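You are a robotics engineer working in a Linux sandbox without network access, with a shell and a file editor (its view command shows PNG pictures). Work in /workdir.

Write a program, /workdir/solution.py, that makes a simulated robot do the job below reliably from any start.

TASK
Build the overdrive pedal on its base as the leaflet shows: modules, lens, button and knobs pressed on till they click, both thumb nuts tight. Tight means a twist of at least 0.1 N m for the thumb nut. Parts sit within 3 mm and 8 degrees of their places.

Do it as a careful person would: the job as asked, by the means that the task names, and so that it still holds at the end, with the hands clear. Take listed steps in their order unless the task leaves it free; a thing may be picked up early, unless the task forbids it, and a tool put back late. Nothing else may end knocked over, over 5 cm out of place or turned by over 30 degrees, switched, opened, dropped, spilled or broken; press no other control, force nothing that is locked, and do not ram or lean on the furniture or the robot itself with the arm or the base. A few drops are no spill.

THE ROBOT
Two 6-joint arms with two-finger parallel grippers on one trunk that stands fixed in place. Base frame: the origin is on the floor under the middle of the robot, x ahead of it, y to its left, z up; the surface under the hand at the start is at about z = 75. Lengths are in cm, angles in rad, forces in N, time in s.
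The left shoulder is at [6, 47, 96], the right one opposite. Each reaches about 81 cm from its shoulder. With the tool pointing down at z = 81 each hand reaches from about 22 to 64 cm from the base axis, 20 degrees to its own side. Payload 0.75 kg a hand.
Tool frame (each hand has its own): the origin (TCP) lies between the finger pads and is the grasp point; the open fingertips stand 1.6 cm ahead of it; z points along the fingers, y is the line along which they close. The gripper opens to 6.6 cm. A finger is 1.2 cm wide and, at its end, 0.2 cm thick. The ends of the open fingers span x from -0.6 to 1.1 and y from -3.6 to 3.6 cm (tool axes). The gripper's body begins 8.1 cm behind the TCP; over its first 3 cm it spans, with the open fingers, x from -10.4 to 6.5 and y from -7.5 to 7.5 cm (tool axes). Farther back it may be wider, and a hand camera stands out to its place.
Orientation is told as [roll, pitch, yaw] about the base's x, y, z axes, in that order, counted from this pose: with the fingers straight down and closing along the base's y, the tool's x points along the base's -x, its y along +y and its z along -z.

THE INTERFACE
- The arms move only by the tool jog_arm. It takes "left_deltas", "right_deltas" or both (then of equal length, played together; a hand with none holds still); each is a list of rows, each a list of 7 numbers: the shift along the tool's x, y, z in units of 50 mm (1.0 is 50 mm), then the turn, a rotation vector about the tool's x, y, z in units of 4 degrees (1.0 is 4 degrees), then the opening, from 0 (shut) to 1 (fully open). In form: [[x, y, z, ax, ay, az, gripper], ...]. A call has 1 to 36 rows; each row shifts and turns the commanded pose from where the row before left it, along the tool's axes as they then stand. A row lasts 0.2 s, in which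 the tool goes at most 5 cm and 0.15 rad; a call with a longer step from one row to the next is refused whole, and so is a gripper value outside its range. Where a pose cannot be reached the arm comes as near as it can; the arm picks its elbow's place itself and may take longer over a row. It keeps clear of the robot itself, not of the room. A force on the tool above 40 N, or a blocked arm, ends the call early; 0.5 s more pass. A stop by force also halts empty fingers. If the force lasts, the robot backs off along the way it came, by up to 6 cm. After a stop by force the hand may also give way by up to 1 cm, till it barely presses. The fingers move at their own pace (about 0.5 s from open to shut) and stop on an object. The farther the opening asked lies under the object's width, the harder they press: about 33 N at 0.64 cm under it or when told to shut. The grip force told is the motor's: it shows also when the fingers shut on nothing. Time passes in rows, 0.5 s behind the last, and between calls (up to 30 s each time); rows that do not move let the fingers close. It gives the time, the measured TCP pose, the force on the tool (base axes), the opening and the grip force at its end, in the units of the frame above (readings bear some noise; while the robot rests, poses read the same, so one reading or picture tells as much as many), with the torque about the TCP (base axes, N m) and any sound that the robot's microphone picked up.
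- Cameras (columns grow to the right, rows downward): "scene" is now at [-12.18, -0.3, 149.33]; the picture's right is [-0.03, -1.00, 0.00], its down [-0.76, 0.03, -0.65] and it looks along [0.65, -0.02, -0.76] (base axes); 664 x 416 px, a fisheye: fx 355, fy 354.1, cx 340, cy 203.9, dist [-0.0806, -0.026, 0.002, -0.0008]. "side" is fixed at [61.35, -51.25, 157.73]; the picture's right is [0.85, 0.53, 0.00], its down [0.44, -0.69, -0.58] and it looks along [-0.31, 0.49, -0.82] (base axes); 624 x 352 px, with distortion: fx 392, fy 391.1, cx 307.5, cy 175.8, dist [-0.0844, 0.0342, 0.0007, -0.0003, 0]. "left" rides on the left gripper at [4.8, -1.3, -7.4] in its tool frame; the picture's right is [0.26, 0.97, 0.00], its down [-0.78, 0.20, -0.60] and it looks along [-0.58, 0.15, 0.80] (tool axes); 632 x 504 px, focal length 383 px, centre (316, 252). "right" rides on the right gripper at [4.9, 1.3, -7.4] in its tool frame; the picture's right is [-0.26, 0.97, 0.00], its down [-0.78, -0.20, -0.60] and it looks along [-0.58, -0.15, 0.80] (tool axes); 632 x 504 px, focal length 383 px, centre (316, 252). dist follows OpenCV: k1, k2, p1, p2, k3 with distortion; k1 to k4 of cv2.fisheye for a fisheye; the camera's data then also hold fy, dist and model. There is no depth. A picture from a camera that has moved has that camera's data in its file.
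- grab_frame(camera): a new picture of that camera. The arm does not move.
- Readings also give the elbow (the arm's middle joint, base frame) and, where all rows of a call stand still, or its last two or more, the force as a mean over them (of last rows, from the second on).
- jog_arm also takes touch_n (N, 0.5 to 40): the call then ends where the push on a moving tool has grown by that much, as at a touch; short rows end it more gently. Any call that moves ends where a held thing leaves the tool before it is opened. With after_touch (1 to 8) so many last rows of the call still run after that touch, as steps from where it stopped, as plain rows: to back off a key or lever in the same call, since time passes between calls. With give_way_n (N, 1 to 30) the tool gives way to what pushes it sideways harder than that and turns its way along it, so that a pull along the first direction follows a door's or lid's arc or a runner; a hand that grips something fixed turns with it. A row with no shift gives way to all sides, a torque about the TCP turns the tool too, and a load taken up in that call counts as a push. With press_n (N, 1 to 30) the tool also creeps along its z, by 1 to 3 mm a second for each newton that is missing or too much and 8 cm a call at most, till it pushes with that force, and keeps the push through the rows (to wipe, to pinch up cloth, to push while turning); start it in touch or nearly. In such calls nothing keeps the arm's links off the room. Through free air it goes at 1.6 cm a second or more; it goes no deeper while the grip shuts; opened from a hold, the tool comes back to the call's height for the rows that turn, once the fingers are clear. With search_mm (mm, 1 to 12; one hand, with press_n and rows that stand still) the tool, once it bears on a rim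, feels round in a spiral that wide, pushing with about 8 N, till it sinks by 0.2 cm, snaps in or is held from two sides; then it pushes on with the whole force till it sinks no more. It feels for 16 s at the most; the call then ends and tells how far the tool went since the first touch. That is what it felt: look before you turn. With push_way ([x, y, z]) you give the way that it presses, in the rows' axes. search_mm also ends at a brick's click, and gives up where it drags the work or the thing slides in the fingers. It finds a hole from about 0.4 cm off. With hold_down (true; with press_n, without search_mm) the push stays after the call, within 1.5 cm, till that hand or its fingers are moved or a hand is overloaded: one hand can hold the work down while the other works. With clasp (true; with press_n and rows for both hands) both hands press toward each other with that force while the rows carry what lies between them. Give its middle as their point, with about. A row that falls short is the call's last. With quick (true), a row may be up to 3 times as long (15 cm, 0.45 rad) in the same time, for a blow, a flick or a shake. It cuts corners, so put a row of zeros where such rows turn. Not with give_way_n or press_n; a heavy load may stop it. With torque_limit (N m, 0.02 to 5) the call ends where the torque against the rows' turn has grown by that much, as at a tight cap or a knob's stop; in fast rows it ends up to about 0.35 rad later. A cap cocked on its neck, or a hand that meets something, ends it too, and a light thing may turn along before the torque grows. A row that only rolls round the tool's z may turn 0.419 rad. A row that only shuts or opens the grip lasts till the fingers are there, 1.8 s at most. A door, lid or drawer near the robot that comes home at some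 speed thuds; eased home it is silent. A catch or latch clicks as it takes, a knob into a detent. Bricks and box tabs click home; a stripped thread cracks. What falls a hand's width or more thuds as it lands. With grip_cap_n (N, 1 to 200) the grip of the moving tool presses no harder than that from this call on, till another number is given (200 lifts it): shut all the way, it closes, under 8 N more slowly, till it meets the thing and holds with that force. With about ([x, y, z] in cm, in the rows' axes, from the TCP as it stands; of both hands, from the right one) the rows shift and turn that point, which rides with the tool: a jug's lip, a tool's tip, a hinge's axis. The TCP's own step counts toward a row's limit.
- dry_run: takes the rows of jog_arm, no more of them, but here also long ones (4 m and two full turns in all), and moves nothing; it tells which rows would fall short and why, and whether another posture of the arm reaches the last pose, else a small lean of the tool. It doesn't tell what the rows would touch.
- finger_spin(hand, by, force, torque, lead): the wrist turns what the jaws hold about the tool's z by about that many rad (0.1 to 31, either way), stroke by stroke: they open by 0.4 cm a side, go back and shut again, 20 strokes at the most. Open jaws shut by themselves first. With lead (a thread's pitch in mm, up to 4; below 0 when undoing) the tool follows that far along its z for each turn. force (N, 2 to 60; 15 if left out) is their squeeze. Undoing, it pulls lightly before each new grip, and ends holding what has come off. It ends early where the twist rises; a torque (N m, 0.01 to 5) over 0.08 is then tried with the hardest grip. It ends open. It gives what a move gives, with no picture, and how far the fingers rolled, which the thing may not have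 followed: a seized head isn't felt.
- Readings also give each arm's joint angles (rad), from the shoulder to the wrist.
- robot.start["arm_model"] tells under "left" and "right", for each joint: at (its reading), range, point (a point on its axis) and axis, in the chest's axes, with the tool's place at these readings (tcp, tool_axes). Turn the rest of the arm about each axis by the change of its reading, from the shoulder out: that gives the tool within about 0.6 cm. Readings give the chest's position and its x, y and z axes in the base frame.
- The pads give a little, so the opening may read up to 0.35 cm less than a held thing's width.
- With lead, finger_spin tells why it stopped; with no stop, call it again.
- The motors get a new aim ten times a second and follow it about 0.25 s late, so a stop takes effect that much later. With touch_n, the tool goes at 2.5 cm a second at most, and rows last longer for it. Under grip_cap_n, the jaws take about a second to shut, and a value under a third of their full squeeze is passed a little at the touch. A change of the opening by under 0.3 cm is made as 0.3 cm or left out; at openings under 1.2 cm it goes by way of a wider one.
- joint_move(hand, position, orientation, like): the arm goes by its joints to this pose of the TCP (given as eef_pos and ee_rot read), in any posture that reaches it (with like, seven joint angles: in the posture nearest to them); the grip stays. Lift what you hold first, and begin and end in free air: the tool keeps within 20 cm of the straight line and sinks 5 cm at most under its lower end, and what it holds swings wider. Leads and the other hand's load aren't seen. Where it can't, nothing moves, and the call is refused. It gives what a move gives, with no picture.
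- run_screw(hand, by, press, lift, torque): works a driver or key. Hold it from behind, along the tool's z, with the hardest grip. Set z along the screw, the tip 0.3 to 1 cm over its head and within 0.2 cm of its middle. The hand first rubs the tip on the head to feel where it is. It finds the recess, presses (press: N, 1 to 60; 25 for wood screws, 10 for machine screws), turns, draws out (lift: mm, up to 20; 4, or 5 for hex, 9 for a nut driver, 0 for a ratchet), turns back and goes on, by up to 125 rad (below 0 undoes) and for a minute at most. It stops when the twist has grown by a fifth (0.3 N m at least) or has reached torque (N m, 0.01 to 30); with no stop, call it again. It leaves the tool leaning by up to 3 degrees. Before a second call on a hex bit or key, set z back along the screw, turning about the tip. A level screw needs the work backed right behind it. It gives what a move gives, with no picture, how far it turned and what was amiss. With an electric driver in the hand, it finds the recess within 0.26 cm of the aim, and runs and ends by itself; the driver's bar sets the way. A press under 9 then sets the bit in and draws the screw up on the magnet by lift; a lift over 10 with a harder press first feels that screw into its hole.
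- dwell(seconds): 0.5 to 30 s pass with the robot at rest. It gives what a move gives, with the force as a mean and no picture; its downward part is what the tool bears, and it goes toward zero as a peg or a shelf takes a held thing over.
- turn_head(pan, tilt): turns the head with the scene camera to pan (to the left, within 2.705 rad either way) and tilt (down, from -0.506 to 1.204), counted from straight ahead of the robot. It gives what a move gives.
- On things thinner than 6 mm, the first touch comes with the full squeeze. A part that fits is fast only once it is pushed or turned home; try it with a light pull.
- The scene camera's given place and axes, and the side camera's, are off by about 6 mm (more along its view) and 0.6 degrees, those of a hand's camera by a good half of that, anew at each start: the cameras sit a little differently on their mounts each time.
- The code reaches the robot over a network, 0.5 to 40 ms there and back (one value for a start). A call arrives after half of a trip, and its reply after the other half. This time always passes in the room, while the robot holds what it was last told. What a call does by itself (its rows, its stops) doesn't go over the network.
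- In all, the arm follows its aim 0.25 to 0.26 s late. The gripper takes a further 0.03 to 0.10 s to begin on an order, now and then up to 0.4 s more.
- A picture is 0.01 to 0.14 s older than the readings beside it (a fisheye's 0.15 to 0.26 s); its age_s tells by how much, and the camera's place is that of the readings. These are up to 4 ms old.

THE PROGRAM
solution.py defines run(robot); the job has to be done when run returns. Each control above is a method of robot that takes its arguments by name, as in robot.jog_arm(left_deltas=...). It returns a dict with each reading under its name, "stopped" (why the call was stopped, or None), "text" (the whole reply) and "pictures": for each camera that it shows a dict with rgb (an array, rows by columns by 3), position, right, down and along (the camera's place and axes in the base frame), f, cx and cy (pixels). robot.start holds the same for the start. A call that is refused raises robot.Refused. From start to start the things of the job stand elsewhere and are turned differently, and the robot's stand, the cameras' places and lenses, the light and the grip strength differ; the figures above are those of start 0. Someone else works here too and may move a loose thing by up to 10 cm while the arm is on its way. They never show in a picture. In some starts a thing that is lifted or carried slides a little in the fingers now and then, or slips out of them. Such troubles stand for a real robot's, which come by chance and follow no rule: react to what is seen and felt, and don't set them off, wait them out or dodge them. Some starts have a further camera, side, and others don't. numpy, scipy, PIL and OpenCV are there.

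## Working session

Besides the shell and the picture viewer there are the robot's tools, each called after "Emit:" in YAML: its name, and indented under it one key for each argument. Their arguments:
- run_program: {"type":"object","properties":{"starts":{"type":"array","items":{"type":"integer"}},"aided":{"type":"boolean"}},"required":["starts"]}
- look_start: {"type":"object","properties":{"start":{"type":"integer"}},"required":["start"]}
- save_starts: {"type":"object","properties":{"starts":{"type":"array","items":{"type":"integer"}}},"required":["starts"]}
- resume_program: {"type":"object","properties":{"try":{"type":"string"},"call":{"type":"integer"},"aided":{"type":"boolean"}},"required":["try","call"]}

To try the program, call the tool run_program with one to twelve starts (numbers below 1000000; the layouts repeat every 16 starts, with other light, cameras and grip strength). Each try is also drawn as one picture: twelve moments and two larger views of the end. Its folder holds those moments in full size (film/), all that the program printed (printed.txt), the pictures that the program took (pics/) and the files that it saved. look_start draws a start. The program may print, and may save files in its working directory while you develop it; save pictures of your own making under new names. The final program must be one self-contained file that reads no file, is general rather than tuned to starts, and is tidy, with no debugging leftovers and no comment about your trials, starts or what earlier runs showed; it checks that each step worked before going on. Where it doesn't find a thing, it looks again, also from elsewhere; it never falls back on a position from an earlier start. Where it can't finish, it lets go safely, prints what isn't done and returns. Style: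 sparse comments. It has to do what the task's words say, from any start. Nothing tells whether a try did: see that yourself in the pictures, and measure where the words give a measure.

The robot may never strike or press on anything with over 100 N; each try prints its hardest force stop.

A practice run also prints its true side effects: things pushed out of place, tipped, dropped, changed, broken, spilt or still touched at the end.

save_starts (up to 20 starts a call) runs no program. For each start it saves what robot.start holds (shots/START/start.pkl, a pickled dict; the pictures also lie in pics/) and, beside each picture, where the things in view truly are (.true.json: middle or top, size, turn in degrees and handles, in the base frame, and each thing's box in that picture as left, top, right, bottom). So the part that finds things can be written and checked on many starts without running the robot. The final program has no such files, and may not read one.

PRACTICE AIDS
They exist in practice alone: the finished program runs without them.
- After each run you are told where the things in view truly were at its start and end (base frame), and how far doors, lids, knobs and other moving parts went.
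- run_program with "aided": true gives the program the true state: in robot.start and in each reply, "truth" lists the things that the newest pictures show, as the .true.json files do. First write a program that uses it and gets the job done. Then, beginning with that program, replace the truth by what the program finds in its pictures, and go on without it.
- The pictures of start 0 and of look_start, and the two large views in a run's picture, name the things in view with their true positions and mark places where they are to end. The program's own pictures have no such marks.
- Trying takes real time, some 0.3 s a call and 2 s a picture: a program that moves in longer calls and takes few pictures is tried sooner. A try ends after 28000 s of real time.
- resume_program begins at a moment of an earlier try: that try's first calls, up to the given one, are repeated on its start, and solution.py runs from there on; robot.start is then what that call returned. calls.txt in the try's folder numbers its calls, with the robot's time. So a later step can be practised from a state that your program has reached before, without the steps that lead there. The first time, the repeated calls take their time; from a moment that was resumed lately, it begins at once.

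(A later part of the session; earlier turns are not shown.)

```bash
cd /workdir; cat dev/t_pin.py; cat dev/off.py; cat dev/src/c_vision.py
```

```text
from off import *
import time
def case(run,n,kind,first,count=5,stepi=None):
    b=ck(run,n);S=load(run);b.step=STEPS[n if stepi is None else stepi]
    V=[shotview(s) for s in S[first:first+count]]
    last=S[first+count]['things']
    assert len(last)==len(b.things),(len(last),len(b.things))
    for t,(k,P) in zip(b.things,last): t.pose=P
    w=[t for t in b.things if t.kind==kind and t.pose is None][:1]
    print('==',run,kind,len(w));t0=time.time();b.find(w,V);print('   step',w[0].step and STEPS.index(w[0].step),round(time.time()-t0),'s')
    return b,V,w[0]
if __name__=='__main__':
    for r,p in ((91,91),(92,103),(94,98),(97,125),(98,94),(100,97),(101,112),(102,95)): case(f'044_start{r}',3,'board',p)
    case('044_start95',0,'long spacer',47);case('044_start96',8,'short spacer',273)
"offline: restore checkpoints against the current sources"
import sys;sys.path.insert(0,'/workdir/dev')
import lib
from lib import *
_src=open('/workdir/dev/devhead.py').read().replace('Bench.look = look','')
_log=lib.log
exec(_src,lib.__dict__); lib.log=_log
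import __main__
class _R:
    start={}
    class Refused(Exception): pass
def ck(run,n):
    sys.modules['<run_path>']=lib
    return lib.restore(glob.glob(f'/workdir/runs/{run}*/ck_{n}.pkl')[0],_R)[0]
def quiet(): lib.log=lambda *a:0
def loud(): lib.log=_log
describe=lib.describe


# ---------------------------------------------------------------- fitting shapes to pictures

def sample(image, uv):
    uv = uv.astype(np.float32)
    return cv2.remap(image, uv[..., 0], uv[..., 1], cv2.INTER_LINEAR, borderMode=cv2.BORDER_REPLICATE)


def shrunk(image, factor):
    return cv2.resize(image, None, fx=1 / factor, fy=1 / factor, interpolation=cv2.INTER_AREA)


def ramp(x, low, high):
    return np.clip((x - low) / (high - low), 0, 1)


def tints(rgb):
    logs = np.log(rgb + 6)
    return logs[..., 0] - logs[..., 1], logs[..., 2] - logs[..., 1]


def mat_tint(rgb):
    """The tint of the grey-green mat in a picture, or None; it serves as the white balance."""
    small = shrunk(rgb, 4).astype(np.float32)
    a, b = tints(small[small[..., 1] > 45])
    green = (a < -0.03) & (a > -0.35) & (b < 0.1) & (b > -0.4) & (a + b < -0.13)
    if green.sum() < 800:
        return None
    a, b = a[green], b[green]
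    near = abs(a - np.median(a)) < 0.03
    return np.array([np.median(a[near]), np.median(b[near])]) if near.sum() > 500 else None


# hue, its leeway, and the saturation from which a colour counts
HUES = {"wood": (-60, 22, 0.17), "brass": (-74, 17, 0.4), "yellow": (-82, 17, 0.35), "orange": (-42, 20, 0.4),
        "red": (-7, 17, 0.45), "green": (-142, 25, 0.35), "blue": (112, 30, 0.35)}
RING = {"white": 0.4, "black": 0.7}


class View:
    """A picture with its camera's pose, and the shapes (in the camera's frame) that may hide things in it."""

    def __init__(self, rgb, f, centre, pose, screens, balance):
        self.rgb, self.f, self.centre, self.pose, self.screens, self.balance = rgb, f, centre, pose, screens, balance
        self.size = np.array(rgb.shape[1::-1])
        self.maps, self.whole, self.light = {}, None, None
        self.doubt, self.anchored = 0.15, False

    def cut(self, low, high, shrink=1):
        """A part of the picture, or a smaller copy, as a view of its own."""
        low = np.clip(low, 0, self.size - 16).astype(int)
        high = np.clip(high, low + 16, self.size).astype(int)
        rgb = shrunk(self.rgb[low[1]:high[1], low[0]:high[0]], shrink)
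        centre = (self.centre - low + 0.5) / shrink - 0.5
        part = View(rgb, self.f / shrink, centre, self.pose, self.screens, self.balance)
        part.whole, part.doubt = self.whole or self, self.doubt
        return part

    def around(self, point, radius):
        p = apply(inv(self.pose), point)
        reach = 1.3 * radius * self.f / max(p[2] - radius / 2, 2) + 12
        return self.cut(self.pixel(p) - reach, self.pixel(p) + reach)

    def brightness(self):
        """How bright the mat is in the whole picture."""
        if self.light is None:
            small = self.cut((0, 0), self.size, 4)
            (a, b), bright = np.array(tints(small.map("smooth"))) - self.balance[:, None, None], small.rgb.max(2)
            mat = (abs(a) < 0.04) & (abs(b) < 0.1) & (bright > 35) & (small.map("clear") > 0)
            self.light = np.median(bright[mat]) if mat.sum() > 200 else 90
        return self.light

    def map(self, name):
        if name not in self.maps:
            self.maps[name] = np.float32(self._make(name))
        return self.maps[name]

    def _make(self, name):
        if name == "smooth":
            return cv2.GaussianBlur(self.rgb.astype(np.float32), (0, 0), 0.6)
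        smooth = self.map("smooth")
        if name == "clear":
            clear = np.ones(self.size[::-1], np.uint8)
            for shape, T, grow in self.screens:
                for corners in shape.corners:
                    self.fill(clear, apply(T, corners + grow * unit(corners - corners.mean(0))), 0)
            return clear
        if name == "edges":
            soft = cv2.GaussianBlur(smooth, (0, 0), 0.7)
            scale = (2.5 + 0.04 * soft.mean(2))[..., None] * 8
            gx, gy = cv2.Sobel(soft, -1, 1, 0) / scale, cv2.Sobel(soft, -1, 0, 1) / scale
            xx, xy, yy = (gx * gx).sum(2), (gx * gy).sum(2), (gy * gy).sum(2)
            field = np.dstack([xx - yy, 2 * xy]) / (xx + yy + np.sqrt(xx + yy) + 0.3)[..., None]
            return field * self.map("clear")[..., None]
        if name == "knots":
            edges, blur = self.map("edges"), self.f / 55
            aligned = norm(cv2.GaussianBlur(edges, (0, 0), blur), axis=2)
            return 6 * (cv2.GaussianBlur(norm(edges, axis=2), (0, 0), blur) - aligned)
        if name == "tone":
            a, b = tints(cv2.GaussianBlur(smooth, (0, 0), 0.7))
            bright = smooth.max(2) / (self.whole or self).brightness()
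            return np.stack([a - self.balance[0] - 0.15, b - self.balance[1] - 0.05, bright])
        a, b, bright = self.map("tone")
        colour, hue = np.hypot(a, b), np.arctan2(b, a) / DEG
        if name in HUES:
            centre, leeway, least = HUES[name]
            off = abs(wrap(hue - centre, 360))
            return ramp(colour, 0.6 * least, 1.4 * least) * ramp(off, 1.5 * leeway, 0.7 * leeway)
        grey = ramp(a, -0.11, -0.04) * ramp(a, 0.22, 0.12)
        if name == "mat":
            return ramp(abs(a + 0.14), 0.1, 0.05) * ramp(abs(b + 0.1), 0.26, 0.16)
        if name == "black":
            return ramp(bright, 0.7, 0.4) * ramp(colour, 0.45, 0.25) * np.maximum(grey, ramp(bright, 0.2, 0.1))
        if name == "navy":
            return ramp(bright, 1.1, 0.7) * ramp(b - 0.4 * a, 0.04, 0.14) * ramp(colour, 0.8, 0.55)
        if name == "cream":
            return grey * ramp(b, -0.03, -0.1) * ramp(b, -0.65, -0.45) * ramp(bright, 0.25, 0.5)
        return grey * ramp(b, -0.34, -0.18) * ramp(b, 0.3, 0.2) * ramp(bright, 0.4, 0.7)

    def pixel(self, points):
        return points[..., :2] / np.maximum(points[..., 2:], 0.5) * self.f + self.centre

    def fill(self, image, corners, value, origin=0):
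        """Draws the convex solid with these corners (camera frame)."""
        ahead = corners[:, 2] > 0.6
        if ahead.any() and not ahead.all():
            a, b = corners[ahead][:, None], corners[~ahead][None]
            cuts = a + (b - a) * (a[..., 2:] - 0.6) / (a[..., 2:] - b[..., 2:])
            corners = np.vstack([corners[ahead], cuts.reshape(-1, 3)])
        if ahead.any():
            hull = cv2.convexHull(((self.pixel(corners) - origin) * 16).astype(np.int32))
            cv2.fillConvexPoly(image, hull, value, shift=4)

    def on_plane(self, uv, z):
        ray = self.pose[:3, :3] @ np.r_[(uv - self.centre) / self.f, 1]
        return self.pose[:3, 3] + ray * (z - self.pose[2, 3]) / min(ray[2], -0.02)

    def shows(self, points, others=(), border=5):
        """Which points (camera frame) are inside the picture and not hidden."""
        uv = self.pixel(points)
        seen = (points[:, 2] > 2) & ((uv > border) & (uv < self.size - 1 - border)).all(1)
        for shape, T, grow in self.screens + list(others):
            if seen.any():
                back = inv(T)
                seen[seen] = ~shape.hides(back[:3, 3], apply(back, points[seen]), grow)
        return seen

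    def window(self, name, low, size):
        image = self.map(name)
        out = np.zeros((size[1], size[0]) + image.shape[2:], np.float32)
        a, b = np.clip(low, 0, self.size), np.clip(low + size, 0, self.size)
        if (b > a).all():
            out[a[1] - low[1]:b[1] - low[1], a[0] - low[0]:b[0] - low[0]] = image[a[1]:b[1], a[0]:b[0]]
        return out

    def match(self, shape, pose, radius):
        """How well a shape's edges and colours match the picture, for shifts of up to radius pixels."""
        T = inv(self.pose) @ pose
        trace, nothing = Trace(self, shape, T, bare=True), np.zeros((2 * radius + 1,) * 2, np.float32)
        if len(trace.uv) < 8 or apply(T, shape.middle)[2] < 3:
            return nothing
        low = np.maximum(trace.uv.min(0).astype(int) - 5, -radius)
        size = np.minimum(trace.uv.max(0).astype(int) + 6, self.size + radius) - low
        if (size < 4).any():
            return nothing
        at = np.round(trace.uv - low).astype(int)
        inside = ((at >= 0) & (at < size)).all(1)
        nx, ny = trace.normal.T
        stencil = np.zeros((size[1], size[0], 2), np.float32)
        np.add.at(stencil, (at[inside, 1], at[inside, 0]),
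                  (np.c_[nx * nx - ny * ny, 2 * nx * ny] * trace.weight[:, None] / trace.weight.sum())[inside])
        frame = low - radius, size + 2 * radius
        score = cv2.matchTemplate(self.window("edges", *frame), stencil, cv2.TM_CCORR)
        labels = np.full(size[::-1], 255, np.uint8)
        for corners, paint in zip(shape.corners, shape.paints):
            self.fill(labels, apply(T, corners), paint, low)
        paints, clear = np.bincount(labels.ravel(), minlength=256)[:255], self.window("clear", *frame)
        for paint in np.flatnonzero(paints):
            body = np.uint8(labels == paint)
            ring = np.float32(cv2.dilate(body, np.ones((9, 9))) - cv2.dilate(body, np.ones((3, 3))))
            stencil = np.float32(body / body.sum() - RING.get(PAINTS[paint], 1) * ring / (ring.sum() + 1))
            score += (cv2.matchTemplate(self.window(PAINTS[paint], *frame) * clear, stencil, cv2.TM_CCORR)
                      * 0.6 * np.sqrt(paints[paint]) / np.sqrt(paints).sum())
        return score

    def scan(self, shape, pose, radius):
        """The best match when the shape slides at its height, and its pose there."""
        _, best, _, spot = cv2.minMaxLoc(self.match(shape, pose, radius))
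        centre = apply(pose, shape.middle)
        uv = self.pixel(apply(inv(self.pose), centre)) + spot - radius
        return best, shift(*self.on_plane(uv, centre[2]) - centre) @ pose

    def blobs(self, name, least):
        """Centres and areas of the patches of a colour."""
        mask = cv2.morphologyEx(np.uint8(self.map(name) * self.map("clear") > 0.5), cv2.MORPH_OPEN, np.ones((2, 2)))
        _, _, stats, centres = cv2.connectedComponentsWithStats(mask)
        return [(c, area) for c, area in zip(centres[1:], stats[1:, 4]) if area >= least]


def slide(views, shape, pose, reach, plane=(X, Y), reluctance=0.0):
    """Slides a shape in a plane, by up to reach, to where it matches all the views best."""
    steps = np.arange(-int(reach / 0.06), int(reach / 0.06) + 1) * 0.06
    moves = np.stack(np.meshgrid(steps, steps), -1) @ np.array(plane)
    total = -reluctance * norm(moves, axis=-1)
    for view in views:
        uv = view.pixel(apply(inv(view.pose), apply(pose, shape.middle) + moves))
        uv -= uv[len(steps) // 2, len(steps) // 2]
        radius = int(min(abs(uv).max(), 80)) + 1
        total += sample(cv2.dilate(view.match(shape, pose, radius), np.ones((3, 3))), uv + radius) / len(views)
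    return total.max(), shift(*moves.reshape(-1, 3)[total.argmax()]) @ pose


class Trace:
    """The visible edge points of a shape in one view, and the picture's edges near them."""

    def __init__(self, view, shape, T, others=(), bare=False):
        self.view, self.shape = view, shape
        P, along, out, weight, paint = shape.outline(inv(T)[:3, 3])
        index = np.flatnonzero(weight > 0)
        index = index[~shape.hides(inv(T)[:3, 3], P[index]) & (apply(T, P[index])[:, 2] > 2)]
        whole = weight[index].sum()
        self.index = index = index if bare else index[view.shows(apply(T, P[index]), others)]
        self.share = weight[index].sum() / (whole + 1e-9)
        self.points, self.paint = P[index], paint[index].astype(int)
        self.uv = view.pixel(apply(T, self.points))
        run = (view.pixel(apply(T, self.points + 0.01 * along[index])) - self.uv) * 100
        self.along = unit(run)
        self.normal = self.along[:, ::-1] * (1, -1)
        outward = ((view.pixel(apply(T, self.points + 0.01 * out[index])) - self.uv) * self.normal).sum(1)
        self.normal[outward < 0] *= -1
        self.rim = abs(outward) > 1e-9
        self.weight = weight[index] * np.minimum(1, norm(run, axis=1) * min(shape.step, 0.15) / 3)

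    def search(self, reach, keep=5):
        """Finds the strongest colour steps across each edge point, within reach pixels."""
        s = np.arange(-reach - 1, reach + 1.1, 0.5)
        line = self.uv[:, None] + s[:, None] * self.normal[:, None]
        if not len(line):
            self.offset = self.strength = np.zeros((0, keep))
            return self
        colour = sum(sample(self.view.map("smooth"), line + k * self.along[:, None]) for k in (-1, 0, 1)) / 3
        step = norm(colour[:, 2:] - colour[:, :-2], axis=2)
        level = colour[:, 1:-1].mean(2)
        a, b, c = step[:, :-2], step[:, 1:-1], step[:, 2:]
        contrast = b / (2.5 + 0.05 * level[:, 1:-1])
        peak = (b > a) & (b >= c)
        strength = np.where(peak, contrast ** 2 / (1 + contrast ** 2) * (1 + 0.25 * np.log1p(contrast)), 0)
        for paint in np.unique(self.paint[self.rim]):
            if PAINTS[paint] not in ("metal", "chrome", "white"):
                rows = self.rim & (self.paint == paint)
                like = np.pad(sample(self.view.map(PAINTS[paint]), line[rows]), ((0, 0), (3, 3)), "edge")
                strength[rows] *= np.clip(0.7 + 0.6 * (like[:, :-10] - like[:, 10:]), 0.2, 1.15)
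        offset = s[2:-2] + 0.25 * (a - c) / np.minimum(a - 2 * b + c, -1e-6) * (strength > 0)
        best = np.argsort(-strength * np.exp(-0.5 * (offset / reach) ** 2), axis=1)[:, :keep]
        self.offset, self.strength = np.take_along_axis(offset, best, 1), np.take_along_axis(strength, best, 1)
        return self

    def pull(self, T, width):
        """The misfit in pixels, its slope for a twist of the shape, and how far each point is trusted."""
        Q = apply(T, self.points)
        at = ((self.view.pixel(Q) - self.uv) * self.normal).sum(1)
        miss = self.offset - at[:, None]
        belief = self.strength ** 2 / (1 + (miss / width) ** 2) ** 2
        best = belief.argmax(1)[:, None]
        miss = np.take_along_axis(miss, best, 1)[:, 0]
        trust = np.take_along_axis(np.minimum(self.strength, 1), best, 1)[:, 0] / (1 + (miss / width) ** 2) ** 2
        g = np.c_[self.normal, -(self.normal * Q[:, :2]).sum(1) / Q[:, 2]] * self.view.f / Q[:, 2:] @ T[:3, :3]
        return miss, np.c_[g, np.cross(self.points, g)], trust

    def support(self, T):
        """The share of the visible edges that the picture bears out."""
        return (self.pull(T, 1.5)[2] * self.weight).sum() / (self.weight.sum() + 3)


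class Fit:
    """Moves shapes until their edges lie on those of the pictures.

    terms lists (view, shape); place(x) gives each shape's pose in its camera's frame; x has the prior spread sigma.
    """

    def __init__(self, terms, place, sigma, reach=(6, 3), x=None, hiding=lambda view: [], faith=1.0):
        sigma = np.asarray(sigma, float)
        x = np.zeros(len(sigma)) if x is None else x
        for width in reach:
            poses = place(x)
            self.traces = []
            for (view, shape), T in zip(terms, poses):
                others = [(s, U, 0) for (v, s), U in zip(terms, poses) if v is view and U is not T]
                self.traces.append(Trace(view, shape, T, hiding(view) + others).search(width))
            backs = [inv(T) for T in poses]
            chain = slope(lambda y: np.array([untwist(B @ T) for B, T in zip(backs, place(y))]), x)[1]
            for soft in np.geomspace(max(width * 0.6, 1), max(width * 0.2, 0.8), 6):
                self.info, push = np.zeros((len(x), len(x))), -x / sigma ** 2
                for trace, T, C in zip(self.traces, place(x), chain):
                    miss, J, trust = trace.pull(T, soft)
                    weighted = J.T * (faith * trace.weight * trust / (0.4 + 0.35 * soft) ** 2)
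                    self.info += C.T @ weighted @ J @ C
                    push += C.T @ weighted @ miss
                self.cov = inv(self.info + np.diag(sigma ** -2.0))
                x = x + self.cov @ push
        self.x, self.poses = x, place(x)
        self.support = [trace.support(T) for trace, T in zip(self.traces, self.poses)]
        self.seen = [trace.weight.sum() for trace in self.traces]
        self.merit = np.dot(self.support, self.seen) / (sum(self.seen) + 1e-9)
```

```bash
cd /workdir; cat dev/src/h_work.py dev/src/i_build.py
```

```text
# ---------------------------------------------------------------- taking parts and setting them down

class Worker(Planner):
    def sight(self, arm, thing):
        """Measures a lying part anew, from close by."""
        kind, view = thing.sort, self.look(arm)
        self.anchor(arm, view, False)
        cut = view.around(thing.centre, kind.shape.radius + 1)
        cut.doubt = 0.06
        _, pose = slide([cut], kind.shape, thing.pose, 0.5)
        upright = kind.round and abs(pose[2, 2]) > 0.9
        sigma = [0.3, 0.3, 0.03, 0.005, 0.005, 1e-4 if upright else 0.1]
        pose, score = self.refit(kind.shape, pose, [cut], sigma, thing=thing)
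        log('  sight', thing.kind, score, gap(thing.pose, pose) * np.repeat((10, 1 / DEG), 3), view.doubt)
        if score < 0.5:
            raise Lost(thing)
        thing.pose = pose

    def slid(self, arm, views):
        """Searches widely for a part that has slid in the fingers; gives its likeliest pose in the hand."""
        thing, tool = arm.held, arm.tool()
        pad, guesses = apply(tool, np.array([PAD, 0, TIP - 0.4])), []
        cuts = [view.around(thing.centre, thing.shape.radius + 2) for view in views]
        for angle in np.arange(-5, 6) * min(0.1, 0.4 / thing.shape.radius):
            pose = shift(*pad) @ turn(tool[:3, 1] * angle) @ shift(*-pad) @ thing.pose
            score, pose = slide(cuts, thing.shape, pose, 1.3 if thing.sort.big else 0.9, tool[:3, [0, 2]].T, 0.1)
            guesses.append((score - 0.1 * abs(angle), pose))
        pose = max(guesses, key=lambda guess: guess[0])[1]
        log('  REGAUGE', thing.kind, max(g[0] for g in guesses), gap(arm.hold, inv(tool) @ pose) * np.repeat((10, 1 / DEG), 3), where(thing))
        return inv(tool) @ pose

    def gauge(self, arm, view, slack=1.0):
        """Measures how the part sits in the fingers."""
        thing, back = arm.held, inv(arm.mount)
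        cut = view.around(thing.centre, thing.shape.radius + 2)

        def attempt(hold, slack):
            sigma = np.array([0.12, 0.03, 0.08, 0.008, 0.02, 0.008]) * slack
            fit = Fit([(cut, thing.shape)], lambda x: [back @ nudge(hold, x)], sigma, (8, 4, 3))
            log('  gauge', thing.kind, fit.support[0], fit.seen[0], fit.x * np.repeat((10, 1 / DEG), 3), 'width', arm.width)
            return fit.merit, fit.seen[0], nudge(hold, fit.x)

        merit, seen, hold = attempt(arm.hold, slack)
        if merit < 0.62 and seen > 12:
            other = attempt(self.slid(arm, [view]), 2)
            merit, seen, hold = other if other[0] > merit + 0.08 else (merit, seen, hold)
        if merit > 0.45:
            arm.hold, thing.pose = hold, arm.tool() @ hold

    def take(self, move):
        arm, thing, hand = move.arm, move.thing, inv(move.hold)
        thing.pose, self.trying = move.source, (arm, move.source @ hand)
        tips = apply(thing.pose @ hand, np.array([PAD, 0, TIP]))
        over = np.clip(thing.corners[:, 2].max() - tips[2] + 0.4, 1.4, 2.5)
        self.park(self.other(arm))
        self.travel(arm, shift(0, 0, max(move.rise, over + 1.2, 3)) @ thing.pose @ hand, move.opening)
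        self.sight(arm, thing)
        arm.line(shift(0, 0, over) @ thing.pose @ hand, 1.0)
        self.sight(arm, thing)
        arm.settle(shift(0, 0, over) @ thing.pose @ hand, 0.15, 2)
        arm.line(thing.pose @ hand, 1.0)
        arm.settle(thing.pose @ hand)
        log('  at grip', gap(arm.tool(), thing.pose @ hand) * np.repeat((10, 1 / DEG), 3), arm.force)
        if gap(thing.pose @ hand, arm.tool())[2] < 0.7:
            arm.grip(0)
        log('  gripped', arm.width, move.width, arm.reply[arm.name + '_grasp_force'], gap(arm.tool(), thing.pose @ hand) * np.repeat((10, 1 / DEG), 3))
        if not -0.35 < arm.width - move.width < 0.2:
            self.let_go(arm, move.opening, move.rise)
            raise Trouble(f"the {thing.kind} was not caught")
        arm.held, arm.hold, arm.clasp = thing, inv(arm.tool()) @ thing.pose, arm.width
        arm.hold[1, 3] = move.hold[1, 3]
        move.source = thing.pose
        arm.line(shift(0, 0, move.rise - 0.5) @ arm.tool(), 0.7)
        self.gauge(arm, self.look(arm))

    def let_go(self, arm, opening, rise):
        if arm.held:
            rise = max(rise, arm.held.corners[:, 2].max() - apply(arm.tool(), np.array([PAD, 0, TIP]))[2] + 1)
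        arm.held = None
        arm.grip(opening)
        arm.line(shift(0, 0, rise) @ arm.tool(), 1.0)

    def set_down(self, arm, pose, opening):
        self.trying = arm, pose @ inv(arm.hold)
        self.travel(arm, shift(0, 0, 1.5) @ pose @ inv(arm.hold))
        view = self.look(arm)
        self.anchor(arm, view, False)
        self.gauge(arm, view, 0.5)
        T = shift(0, 0, -0.05) @ pose @ inv(arm.hold)
        arm.line(T, 0.4)
        arm.settle(T, 0.08, 2)
        log('  set down', gap(arm.tool(), T) * np.repeat((10, 1 / DEG), 3))
        arm.held.pose = shift(*arm.held.pose[:2, 3] - pose[:2, 3], 0) @ pose
        self.let_go(arm, opening, 3)

    def tip_over(self, thing):
        """Pushes a big part that lies on its side back over its lower edge, with the shut fingertips."""
        (_, half, top), side, ways = thing.shape.high[0], np.sign(thing.pose[2, 1]), []
        hinge, angles = thing.pose @ shift(0, -side * half, 0), np.linspace(0, lean(thing.pose) - 28 * DEG, 7)
        for arm, x, yaw, pitch in itertools.product(self.arms, (2.5, -1.3), range(0, 360, 30), (0, 15, 30, 45, 55)):
            tip = np.array([x, side * (2 * half - 0.9), top + 1.9])
            hand = hand_pose(yaw * DEG, pitch * DEG) @ shift(-PAD, 0, -TIP)
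            poses = [shift(*apply(hinge @ turn(-X * side * angle), tip)) @ hand for angle in angles]
            poses = [poses[0] @ shift(0, 0, -3), *poses, shift(0, 0, 4) @ poses[-1]]
            if all(arm.reaches(T) for T in poses):
                room = min(self.room(arm, T, 0, skip=[thing] * (i > 1), limit=0.6) for i, T in enumerate(poses))
                ways.append((room - 0.1 * pitch * DEG, arm, poses))
        room, arm, poses = max(ways, key=lambda way: way[0], default=(-1, None, None))
        log('tip over', arm and arm.name, room, lean(thing.pose) / DEG, poses and poses[1], where(thing))
        if room < -0.1:
            raise Trouble(f"the {thing.kind} lies on its back")
        self.park(self.other(arm))
        self.travel(arm, poses[0], 0)
        arm.follow([arm.joints(T) for T in poses[1:]], 0.5, free=False)

    def fetch(self, step):
        """Takes a part of the step's kind in such a way that it can be brought to its place."""
        thing = min((t for t in self.things if t.kind == step.kind and not t.step),
                    key=lambda t: np.inf if t.pose is None else norm(t.centre - self.place_of(step)[:3, 3]))
        if thing.pose is None:
            raise Lost(thing)
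        if thing.sort.big and lean(thing.pose) > 75 * DEG:
            self.tip_over(thing)
            raise Lost(thing)
        for _ in range(7):
            move = self.move = self.plan(thing, self.place_of(step), step.rise)
            log('move', move.thing.kind, move.arm.name, 'final' if move.seated else 'stage', move.cost, describe(move), where(move.thing))
            self.take(move)
            if move.seated:
                return move
            self.set_down(move.arm, move.target, move.release)
        raise Trouble(f"the {thing.kind} could not be taken the right way")


# ---------------------------------------------------------------- putting parts in their places

# where to try next, in cm from the measured place, when a part does not go in
TRIALS = [np.zeros(3)] * 4 + [r * np.array([np.cos(a), np.sin(a), 0])
                              for r, n, first in ((0.08, 4, 0), (0.15, 6, 0.5))
                              for a in first + np.arange(n) * 2 * np.pi / n]
LEANS = np.array([0, 15, 20, 25, 30, 35, 40]) * DEG


class Builder(Worker):
    move = watcher = None

    def watch(self, arm, target):
        """Brings the free hand's camera to where it sees the held part and its place from the side."""
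        watcher, thing, ranks = self.other(arm), arm.held, []
        pose = shift(0, 0, self.step.entry) @ target
        centre, hand = apply(pose, thing.shape.middle) - Z, pose @ inv(arm.hold)
        ray = unit(centre - (hand @ arm.mount)[:3, 3])
        pedal = np.vstack([apply(t.pose, t.shape.points[::7]) for t in self.fixed()])
        for yaw, pitch, distance in itertools.product(range(-40, 141, 15), (20, 35), (17, 21, 26)):
            T = self.viewpoint(watcher, centre, distance, hand_pose(-watcher.side * yaw * DEG, pitch * DEG), 25 * DEG)
            if watcher.reaches(T, 57.5):
                eye = T @ watcher.mount
                pieces = watcher.pieces(T, 6.6)[1:] + arm.pieces(hand, arm.width)
                screens = [(shape, inv(eye) @ P, 0.2) for shape, P in pieces]
                view = View(np.zeros((504, 632, 3)), 383, np.array([316, 252]), eye, screens, None)
                part = view.shows(apply(inv(eye) @ pose, thing.shape.points[::5]), self.in_way(view, [thing])).mean()
                across = norm(np.cross(ray, unit(centre - eye[:3, 3])))
                ranks.append((part * view.shows(apply(inv(eye), pedal)).mean() * across / distance, T))
        for _, T in sorted(ranks, key=lambda rank: -rank[0]):
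            here, gaps = arm.q, []
            for arm.q in (arm.joints(target @ inv(arm.hold)), here):
                gaps.append(self.between(watcher, T, 6.6))
            if min(gaps) >= 0.5 and self.room(watcher, T, 6.6) >= 1.5 and (path := self.route(watcher, T, 6.6)):
                watcher.opening, watcher.trim, watcher.anchored = 6.6, np.eye(4), False
                if not watcher.follow(path):
                    log('  watcher at', T[:3, 3], np.arctan2(-T[1, 0], -T[0, 0]) / DEG, -np.arcsin(T[2, 0]) / DEG)
                    return watcher
        return None

    def locate(self, arm, loose=1.0):
        """Measures where the held part is on what is to carry it, from both hands' pictures."""
        thing, fixed = arm.held, self.fixed()
        arms = [arm, self.watcher] if self.watcher else [arm]
        views = [self.look(a) for a in arms]
        bodies = [(NEST, self.base.pose, "nest"), (PLATE, self.base.pose, "base")] + [
            (t.shape, t.pose, t.kind if t.sort.big else t.step.carrier) for t in fixed if t.step]
        free = sorted({owner for _, _, owner in bodies} - {self.step.carrier})
        play, pedal = np.array([0.04, 0.04, 0.02, 0.01, 0.002, 0.003]), inv(self.base.pose)
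        terms = [(view, shape) for view in views for shape in [thing.shape] + [body[0] for body in bodies]]

        def attempt(hold, loose):
            doubts = [np.linalg.cholesky(self.calibration.doubt(a)) for a in arms]
            slack = np.array([0.05, 0.015, 0.04, 0.003, 0.01, 0.003]) * loose

            def cameras(x):
                return [self.base.pose @ inv(twist(doubt @ y)) @ pedal @ view.pose
                        for view, doubt, y in zip(views, doubts, x[6:].reshape(-1, 6))]

            def place(x):
                eyes = cameras(x)
                moves = {owner: self.base.pose @ twist(y * play) @ pedal
                         for owner, y in zip(free, x.reshape(-1, 6)[1 + len(arms):])}
                poses = [eyes[0] @ inv(arm.mount) @ nudge(hold, x[:6] * slack)]
                poses += [moves.get(owner, np.eye(4)) @ pose for _, pose, owner in bodies]
                return [back @ pose for back in map(inv, eyes) for pose in poses]

            fit = Fit(terms, place, np.ones(6 * (1 + len(arms) + len(free))), (10, 6, 4, 3) if loose > 1 else (8, 4, 3),
                      hiding=lambda view: self.in_way(view, fixed + [thing]), faith=0.4)
            support, seen = fit.support[::len(bodies) + 1], fit.seen[::len(bodies) + 1]
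            log('  locate', np.round(support, 2), np.round(seen), fit.merit, np.round(np.reshape(fit.seen, (len(arms), -1))[:, 1:].sum(1)), 'moved', gap(thing.pose, cameras(fit.x)[0] @ inv(arm.mount) @ nudge(hold, fit.x[:6] * slack))[:3] * 10, 'hold', fit.x[:6] * slack * np.repeat((10, 1 / DEG), 3))
            merit = np.average(support, weights=np.minimum(seen, 60)) if sum(seen) > 12 else 1
            at_odds = bool(seen[-1] > 15 and support[-1] < 0.56)
            return merit, nudge(hold, fit.x[:6] * slack), cameras(fit.x), at_odds

        def adopt(eyes):
            for a, view, eye in zip(arms, views, eyes):
                view.pose = eye
                self.trim(a, eye)

        merit, hold, eyes, at_odds = attempt(arm.hold, loose)
        ray = unit(arm.hold[:3, 3] - arm.mount[:3, 3])
        for depth in (-0.3, 0.3) * at_odds:
            other = attempt(shift(*ray * depth) @ arm.hold, 3)
            merit, hold, eyes = other[:3] if other[0] > merit + 0.04 else (merit, hold, eyes)
        if merit < 0.58:
            adopt(eyes)
            other = attempt(self.slid(arm, views), 4)
            merit, hold, eyes = other[:3] if other[0] > merit + 0.08 else (merit, hold, eyes)
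        if merit < 0.28:
            raise Trouble(f"the {thing.kind} is not seen in the fingers")
        arm.hold = hold
        adopt(eyes)

    def pecks(self, arm, target, entry):
        """Lowers the held part over its pins, allowing for its misses; yields whenever it is past their tips."""
        thing, lead = arm.held, np.zeros(6)
        spots = np.array([(x, 0, 0) for x in POSTS]) * thing.sort.big
        aside = 0.18 * unit(np.cross(Z, target[:3, 3] - arm.shoulder))
        for n, trial in enumerate(TRIALS):
            goal = shift(*trial + Z * entry) @ target
            T = nudge(goal, lead) @ inv(arm.hold)
            way = [shift(0, 0, max((apply(goal, spots) - apply(thing.pose, spots))[:, 2].max() + 0.5, 0)) @ arm.tool(),
                   shift(*aside + Z * 0.65) @ T, *(shift(0, 0, height) @ T for height in (0.45, 0.2, -0.4))]
            arm.follow([arm.joints(P) for P in way], 0.12, free=False)
            self.locate(arm)
            log('   PECK', trial[:2] * 10, lead[[0, 1, 2, 5]] * (10, 10, 10, 1 / DEG), gap(shift(0, 0, entry) @ target, thing.pose) * np.repeat((10, 1 / DEG), 3), where(thing), arm.force)
            miss = gap(goal, thing.pose) + np.r_[Z * (0.4 - max(arm.force[2] - 1, 0) / 13), 0, 0, 0]
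            lead -= np.clip(miss, -0.4, 0.4) * (1, 1, 0.7, 0, 0, thing.sort.big) * max(0.9 / (1 + 0.6 * n), 0.4)
            if (apply(thing.pose, spots) - apply(target, spots))[:, 2].max() < entry - 0.12:
                yield

    def tucks(self, arm, target, entry):
        """Sets a box into its frame, one corner first and drawn to the walls; yields whenever it is in."""
        thing = arm.held
        size, centre = thing.sort.size[:2], target[:3, 3] + Z * thing.sort.foot
        sides = target[:3, :2] * size / 2

        def pose(signs, outward, height, tilt):
            ways = unit(sides.T) * np.array(signs)[:, None]
            corner = centre + sides @ signs
            tipped = turn(np.cross(Z, (tilt / size) @ ways))
            there = corner + outward * ways.sum(0) + Z * height
            return shift(*there) @ tipped @ shift(*-corner) @ target @ inv(arm.hold)

        corners = [signs for signs in itertools.product((1, -1), repeat=2)
                   if arm.reaches(pose(signs, 0, entry, 0.3), 59.5)]
        corners.sort(key=lambda signs: arm.stretch(pose(signs, 0, entry, 0.3)))
        for signs, draw in zip((corners[:1] * 2 + corners) * 2, itertools.cycle((0.16, 0.1, 0.22))):
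            if (low := target[2, 3] + entry + 0.4 - thing.pose[2, 3]) > 0:
                arm.line(shift(0, 0, low) @ arm.tool(), 0.3, free=False)
            arm.line(pose(signs, -0.15, entry + 0.4, 0.3), 0.5)
            self.locate(arm)
            log('   above', gap(pose(signs, -0.15, entry + 0.4, 0.3), arm.tool()) * np.repeat((10, 1 / DEG), 3), where(thing), signs)
            dip = pose(signs, -0.15, entry - 0.22, 0.3)
            arm.line(dip, 0.15, free=False)
            log('   dip', gap(dip, arm.tool())[:3] * 10, arm.force)
            level = entry - 0.22 + np.clip(gap(arm.tool(), dip)[2], -0.2, 0.1)
            way = [(-0.1, level, 0.3), (draw, level, 0.3),
                   *((draw, level - 0.1, tilt) for tilt in (0.25, 0.2, 0.15, 0.1, 0.05, 0)), (0.08, level - 0.2, 0)]
            arm.follow([arm.joints(pose(signs, *point)) for point in way], 0.15, free=False)
            self.locate(arm)
            log('   TUCK', gap(shift(0, 0, entry) @ target, thing.pose) * np.repeat((10, 1 / DEG), 3), where(thing), arm.force)
            upright = lean(inv(target) @ thing.pose) < 0.12 / size.max() + 0.03
            if upright and thing.pose[2, 3] - target[2, 3] < entry - 0.05:
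                yield

    def lower(self, arm, target):
        """Lets the held part down its guides; where it sticks, it is eased to and fro."""
        inward = unit((arm.shoulder - target[:3, 3]) * (1, 1, 0))
        for ease in (0.04, 0.16, 0.28, -0.06, 0.1):
            T = shift(*inward * ease + Z * self.step.halt) @ target @ inv(arm.hold)
            left = gap(T, arm.tool())[2]
            if ease != 0.04:
                arm.line(shift(0, 0, left + 0.3) @ T, 0.25, free=False)
            while left > 0.12:
                before, goal = left, max(left - 0.8, -0.05)
                arm.line(shift(0, 0, goal) @ T, 0.25, free=False)
                left = gap(T, arm.tool())[2]
                log('   lower', ease, gap(target, arm.held.pose) * np.repeat((10, 1 / DEG), 3), arm.force)
                if left - goal > 0.6 * (before - goal) or arm.force[2] > 7:
                    break
            if left < self.step.rest:
                return

    def press(self, arm, most, way):
        """Pushes down harder and harder, till something clicks or the hand has gone this way."""
        force, gain, before = 0, 1.2, arm.tool()
        for goal in (most / 3, most * 2 / 3, most * 0.87, most):
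            if not arm.clicked and before[2, 3] - arm.tool()[2, 3] < way:
                forces = np.linspace(force, goal / gain, 4)
                force = forces[-1]
                stopped = arm.push([*forces[1:], force])
                log('   push', force, gap(before, arm.tool()) * np.repeat((10, 1 / DEG), 3), arm.force, stopped, arm.clicked)
                if stopped:
                    break
                gain = np.clip((gain + arm.force[2] / force) / 2, 0.8, 1.6) if goal > 13 else gain
        arm.relax()

    def thumb(self, arm, thing):
        """Presses on a part's top with the shut fingertips."""
        T = arm.tool()
        tip = np.array([PAD - np.clip(T[2, 0] * 4, -0.4, 0.4), 0, TIP])
        T = shift(*thing.centre + Z * thing.sort.size[2] / 2 - apply(T, tip)) @ T
        arm.grip(0)
        if arm.width > 0.5:
            self.let_go(arm, arm.width + 0.6, 2)
            raise Trouble(f"the {thing.kind} came between the fingers")
        arm.settle(shift(0, 0, 0.4) @ T, 0.1, 3)
        arm.line(shift(0, 0, -0.1) @ T, 0.15, free=False)
        self.press(arm, 37, 0.7)
        arm.line(arm.tool() @ shift(0, 0, -1.5), 0.7)
        arm.line(shift(0, 0, 2.2) @ T, 0.7)

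    def stance(self, arm, target):
        """How far the hand can turn each way round a nut, its pose as a function of that turn, and its pitch."""
        out, best = np.arctan2(*(target[:3, 3] - arm.shoulder)[1::-1]), (0, None, 0)
        for pitch in LEANS:
            def pose(angle, height=0.0, pitch=pitch):
                return (shift(*target[:3, 3] + Z * (height + 0.45 * np.sin(pitch))) @ hand_pose(out - angle, pitch)
                        @ shift(-PAD * (0.3 if pitch == 0 else 1), 0, 0.3 - TIP))

            span, stretch = 0, 58.5 if pitch else 59.2
            while span < 2.5 and all(arm.reaches(pose(a, 0.5), stretch) for a in (span + 0.1, -span - 0.1)):
                span += 0.1
            best = max(best, (span, pose, pitch), key=lambda stance: stance[0])
            if span > 1.15:
                break
        if best[0] < 0.3:
            raise Trouble("a nut is out of reach")
        return best

    def screw(self, thing):
        """Runs a nut down its post, stroke by stroke, till it is tight."""
        arm = self.nearest(thing)
        span, pose, pitch = self.stance(arm, thing.pose)
        log('   stance', span, pitch / DEG)

        def swing(first, last, height, pace, **options):
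            if pitch:
                path = [arm.joints(pose(a, height)) for a in np.linspace(first, last, 12)[1:]]
                return arm.follow(path, 4 * pace, free=False, **options)
            return arm.roll(last - first, pace, **options)

        def stroke(reach, pace, torque):
            nonlocal angle, turned
            height = max(0.5 - 0.013 * turned, 0)
            swing(angle, -reach, height, 0.4)
            arm.settle(pose(-reach, height), 0.15, 3)
            start = arm.tool()
            arm.grip(0)
            caught = -0.3 < arm.width - 1.67 < 0.15
            if caught and not pitch and turned < 12:
                arm.push([4, 7])
            stopped = caught and swing(-reach, reach, height - 0.2, pace, torque_limit=torque)
            angle = reach if caught and not stopped else wrap(-gap(start, arm.tool())[5] - reach)
            turned += angle + reach
            log('   stroke', turned, stopped, gap(pose(-reach, height), start)[:3] * 10, gap(pose(angle, height), arm.tool())[:3] * 10, arm.force, arm.torque, (arm.aim - arm.q)[5] * 1e3, arm.width, where(thing))
            arm.grip(2.6)
            if not caught:
                arm.line(shift(0, 0, 2.5) @ arm.tool(), 1.0)
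                self.verify(thing, thing.step, [arm])
                raise Trouble("a nut was not caught")
            return stopped

        self.park(self.other(arm))
        self.travel(arm, pose(0, 2), 2.6)
        self.anchor(arm, self.look(arm), False)
        arm.line(pose(0, 0.5), 0.5)
        angle = turned = 0
        while turned < 11 * 2 * np.pi:
            if stroke(span, 0.25, 0.09):
                stroke(0.25, 0.04, 0.2)
                if stroke(0.3, 0.04, 0.11):
                    arm.line(shift(0, 0, 2.5) @ arm.tool(), 1.0)
                    return
        raise Trouble("a nut did not get tight")

    def insert(self, arm, target):
        """Brings the held part down onto its seat, and presses it if it is to click."""
        step, thing = self.step, arm.held
        self.locate(arm, 3)
        for height in (step.rise - 0.7, step.entry + 1.0) if step.kind == "cover" else (step.entry + 0.5,):
            log('   near', gap(target, thing.pose) * np.repeat((10, 1 / DEG), 3), where(thing))
            arm.line(shift(0, 0, height) @ target @ inv(arm.hold), 0.3)
            self.locate(arm)
        for _ in (self.pecks if thing.sort.round or thing.sort.big else self.tucks)(arm, target, step.entry):
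            self.lower(arm, target)
            self.locate(arm)
            log('   down', gap(target, thing.pose) * np.repeat((10, 1 / DEG), 3), where(thing), arm.force)
            if step.clicks and thing.pose[2, 3] - target[2, 3] < step.halt + step.rest + 0.05:
                self.press(arm, 28, step.rest + 0.45)
                if arm.clicked:
                    return
                self.locate(arm, 3)
                log('   pressed', gap(target, thing.pose) * np.repeat((10, 1 / DEG), 3), where(thing), arm.force)
            if thing.pose[2, 3] - target[2, 3] < min(step.halt + (0.25 if step.clicks else 0.35), step.entry - 0.07):
                return
        raise Trouble(f"the {thing.kind} did not go in")

    def verify(self, thing, step, arms):
        """Makes sure that a part which was let go of sits in its place."""
        views, thing.step = [self.look(arm) for arm in arms], None
        for arm, view in zip(arms, views):
            self.anchor(arm, view, False)
        score, pose = self.on_pin(step, views, thing)
        log('   verify', score, pose is not None and gap(self.place_of(step), pose) * np.repeat((10, 1 / DEG), 3), [v.doubt for v in views], where(thing))
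        if score < 0.55:
            raise Lost(thing)
        if not self.seated(step, pose):
            thing.pose = pose
            raise Trouble(f"the {thing.kind} is not in its place")
        thing.step = step

    def mount(self, step, move):
        arm, target = move.arm, move.target
        thing, arm.clicked = arm.held, False
        self.trying = arm, target @ inv(move.hold)
        self.travel(arm, shift(0, 0, step.rise) @ target @ inv(arm.hold))
        self.watcher = self.watch(arm, target)
        self.insert(arm, target)
        height = thing.pose[2, 3] - target[2, 3]
        self.let_go(arm, move.release, max(step.rise, 2.2))
        thing.pose = target
        if step.clicks and not arm.clicked and (height > 0.12 or not thing.sort.flips):
            self.thumb(arm, thing)
        if step.clicks and not arm.clicked:
            if "module" in thing.kind:
                thing.sort, thing.pose = thing.sort.oriented, self.place_of(step) @ turn(X * np.pi)
            self.trying = None
            raise Trouble(f"the {thing.kind} did not click")
        if step.clicks:
            thing.step = step
        else:
            self.verify(thing, step, [a for a in (arm, self.watcher) if a])
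        log('   DONE', thing.kind, where(thing))

    def put_back(self, arm):
        """Returns the held part to a free spot; where the way is barred, it is laid down under the hand."""
        move, thing = self.move, arm.held
        low = self.place_of(self.step)[2, 3] + self.step.rise - thing.pose[2, 3]
        if self.on_pedal(thing.pose) and low > 0:
            arm.line(shift(0, 0, low) @ arm.tool(), 0.5, free=False)
        spot = (move.target, move.release) if self.on_pedal(move.source) else (move.source, move.opening)
        for _ in range(3):
            try:
                return self.set_down(arm, *spot)
            except Trouble:
                if not arm.held:
                    raise
        height = (thing.corners[:, 2] - self.surface(thing.corners)).min()
        arm.line(shift(0, 0, -height) @ arm.tool(), 0.4, free=False, touch_n=20)
        self.let_go(arm, move.opening, 4)
        raise Lost(thing)

    def free_hands(self):
        """Puts down what the hands hold, and lifts them clear."""
        for arm in self.arms:
            if arm.held:
                self.put_back(arm)
            elif self.room(arm, arm.tool(), arm.width) < 1:
                self.let_go(arm, max(arm.opening, arm.width), 3)

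    def persist(self, task, tries):
        """Works at a task till it is done; after trouble, the hands are freed and a missing part is sought."""
        lost = None
        for left in reversed(range(tries)):
            try:
                self.free_hands()
                if lost:
                    thing, lost = lost, None
                    self.seek(thing)
                return task()
            except Exception as trouble:
                log('TROUBLE', trouble, '' if isinstance(trouble, Trouble) else traceback.format_exc())
                if not left:
                    raise Trouble(str(trouble)) from trouble
                print(f"Trying again, as {trouble}.")
                if isinstance(trouble, Lost):
                    lost = trouble.thing
                elif self.trying:
                    self.failed.append(self.trying)
                self.trying = None

    def get_ready(self):
        self.base, self.calibration, self.mat, self.things = None, None, None, []
        self.survey(self.calibrate())

    def inspect(self):
        """Looks at the button, the lens and the knobs, as far as they are on."""
        for thing in self.fixed():
            if thing.step and thing.step.clicks:
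                arm = self.nearest(thing)
                if self.glance(arm, thing.centre, 20, hand_pose(-arm.side * 0.5, 0.2)):
                    self.verify(thing, thing.step, [arm])
        for arm in self.arms:
            arm.popped = False

    def carry_out(self, last):
        """Does a step, and first any before it whose part has come off again."""
        for step in STEPS[:STEPS.index(last) + 1]:
            self.step = step
            if not any(thing.step is step for thing in self.things):
                self.mount(step, self.fetch(step))
        if last.kind == "nut":
            self.screw(next(thing for thing in self.things if thing.step is last))
        if any(arm.popped for arm in self.arms):
            self.inspect()

    def stand_clear(self):
        for arm in self.arms:
            self.park(arm)


def run(robot):
    builder, steps = Builder(robot), list(STEPS)
    try:
        builder.persist(builder.get_ready, 3)
        while steps:
            builder.persist(lambda: builder.carry_out(steps[0]), 12)
            steps.pop(0)
        print("The pedal is built.")
    except Trouble as trouble:
        print(f"Stopped: {trouble}. Not done: {', '.join(step.kind for step in steps)}.")
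    try:
        builder.persist(builder.stand_clear, 3)
    except Trouble as trouble:
        print(f"The hands are not clear: {trouble}.")
```

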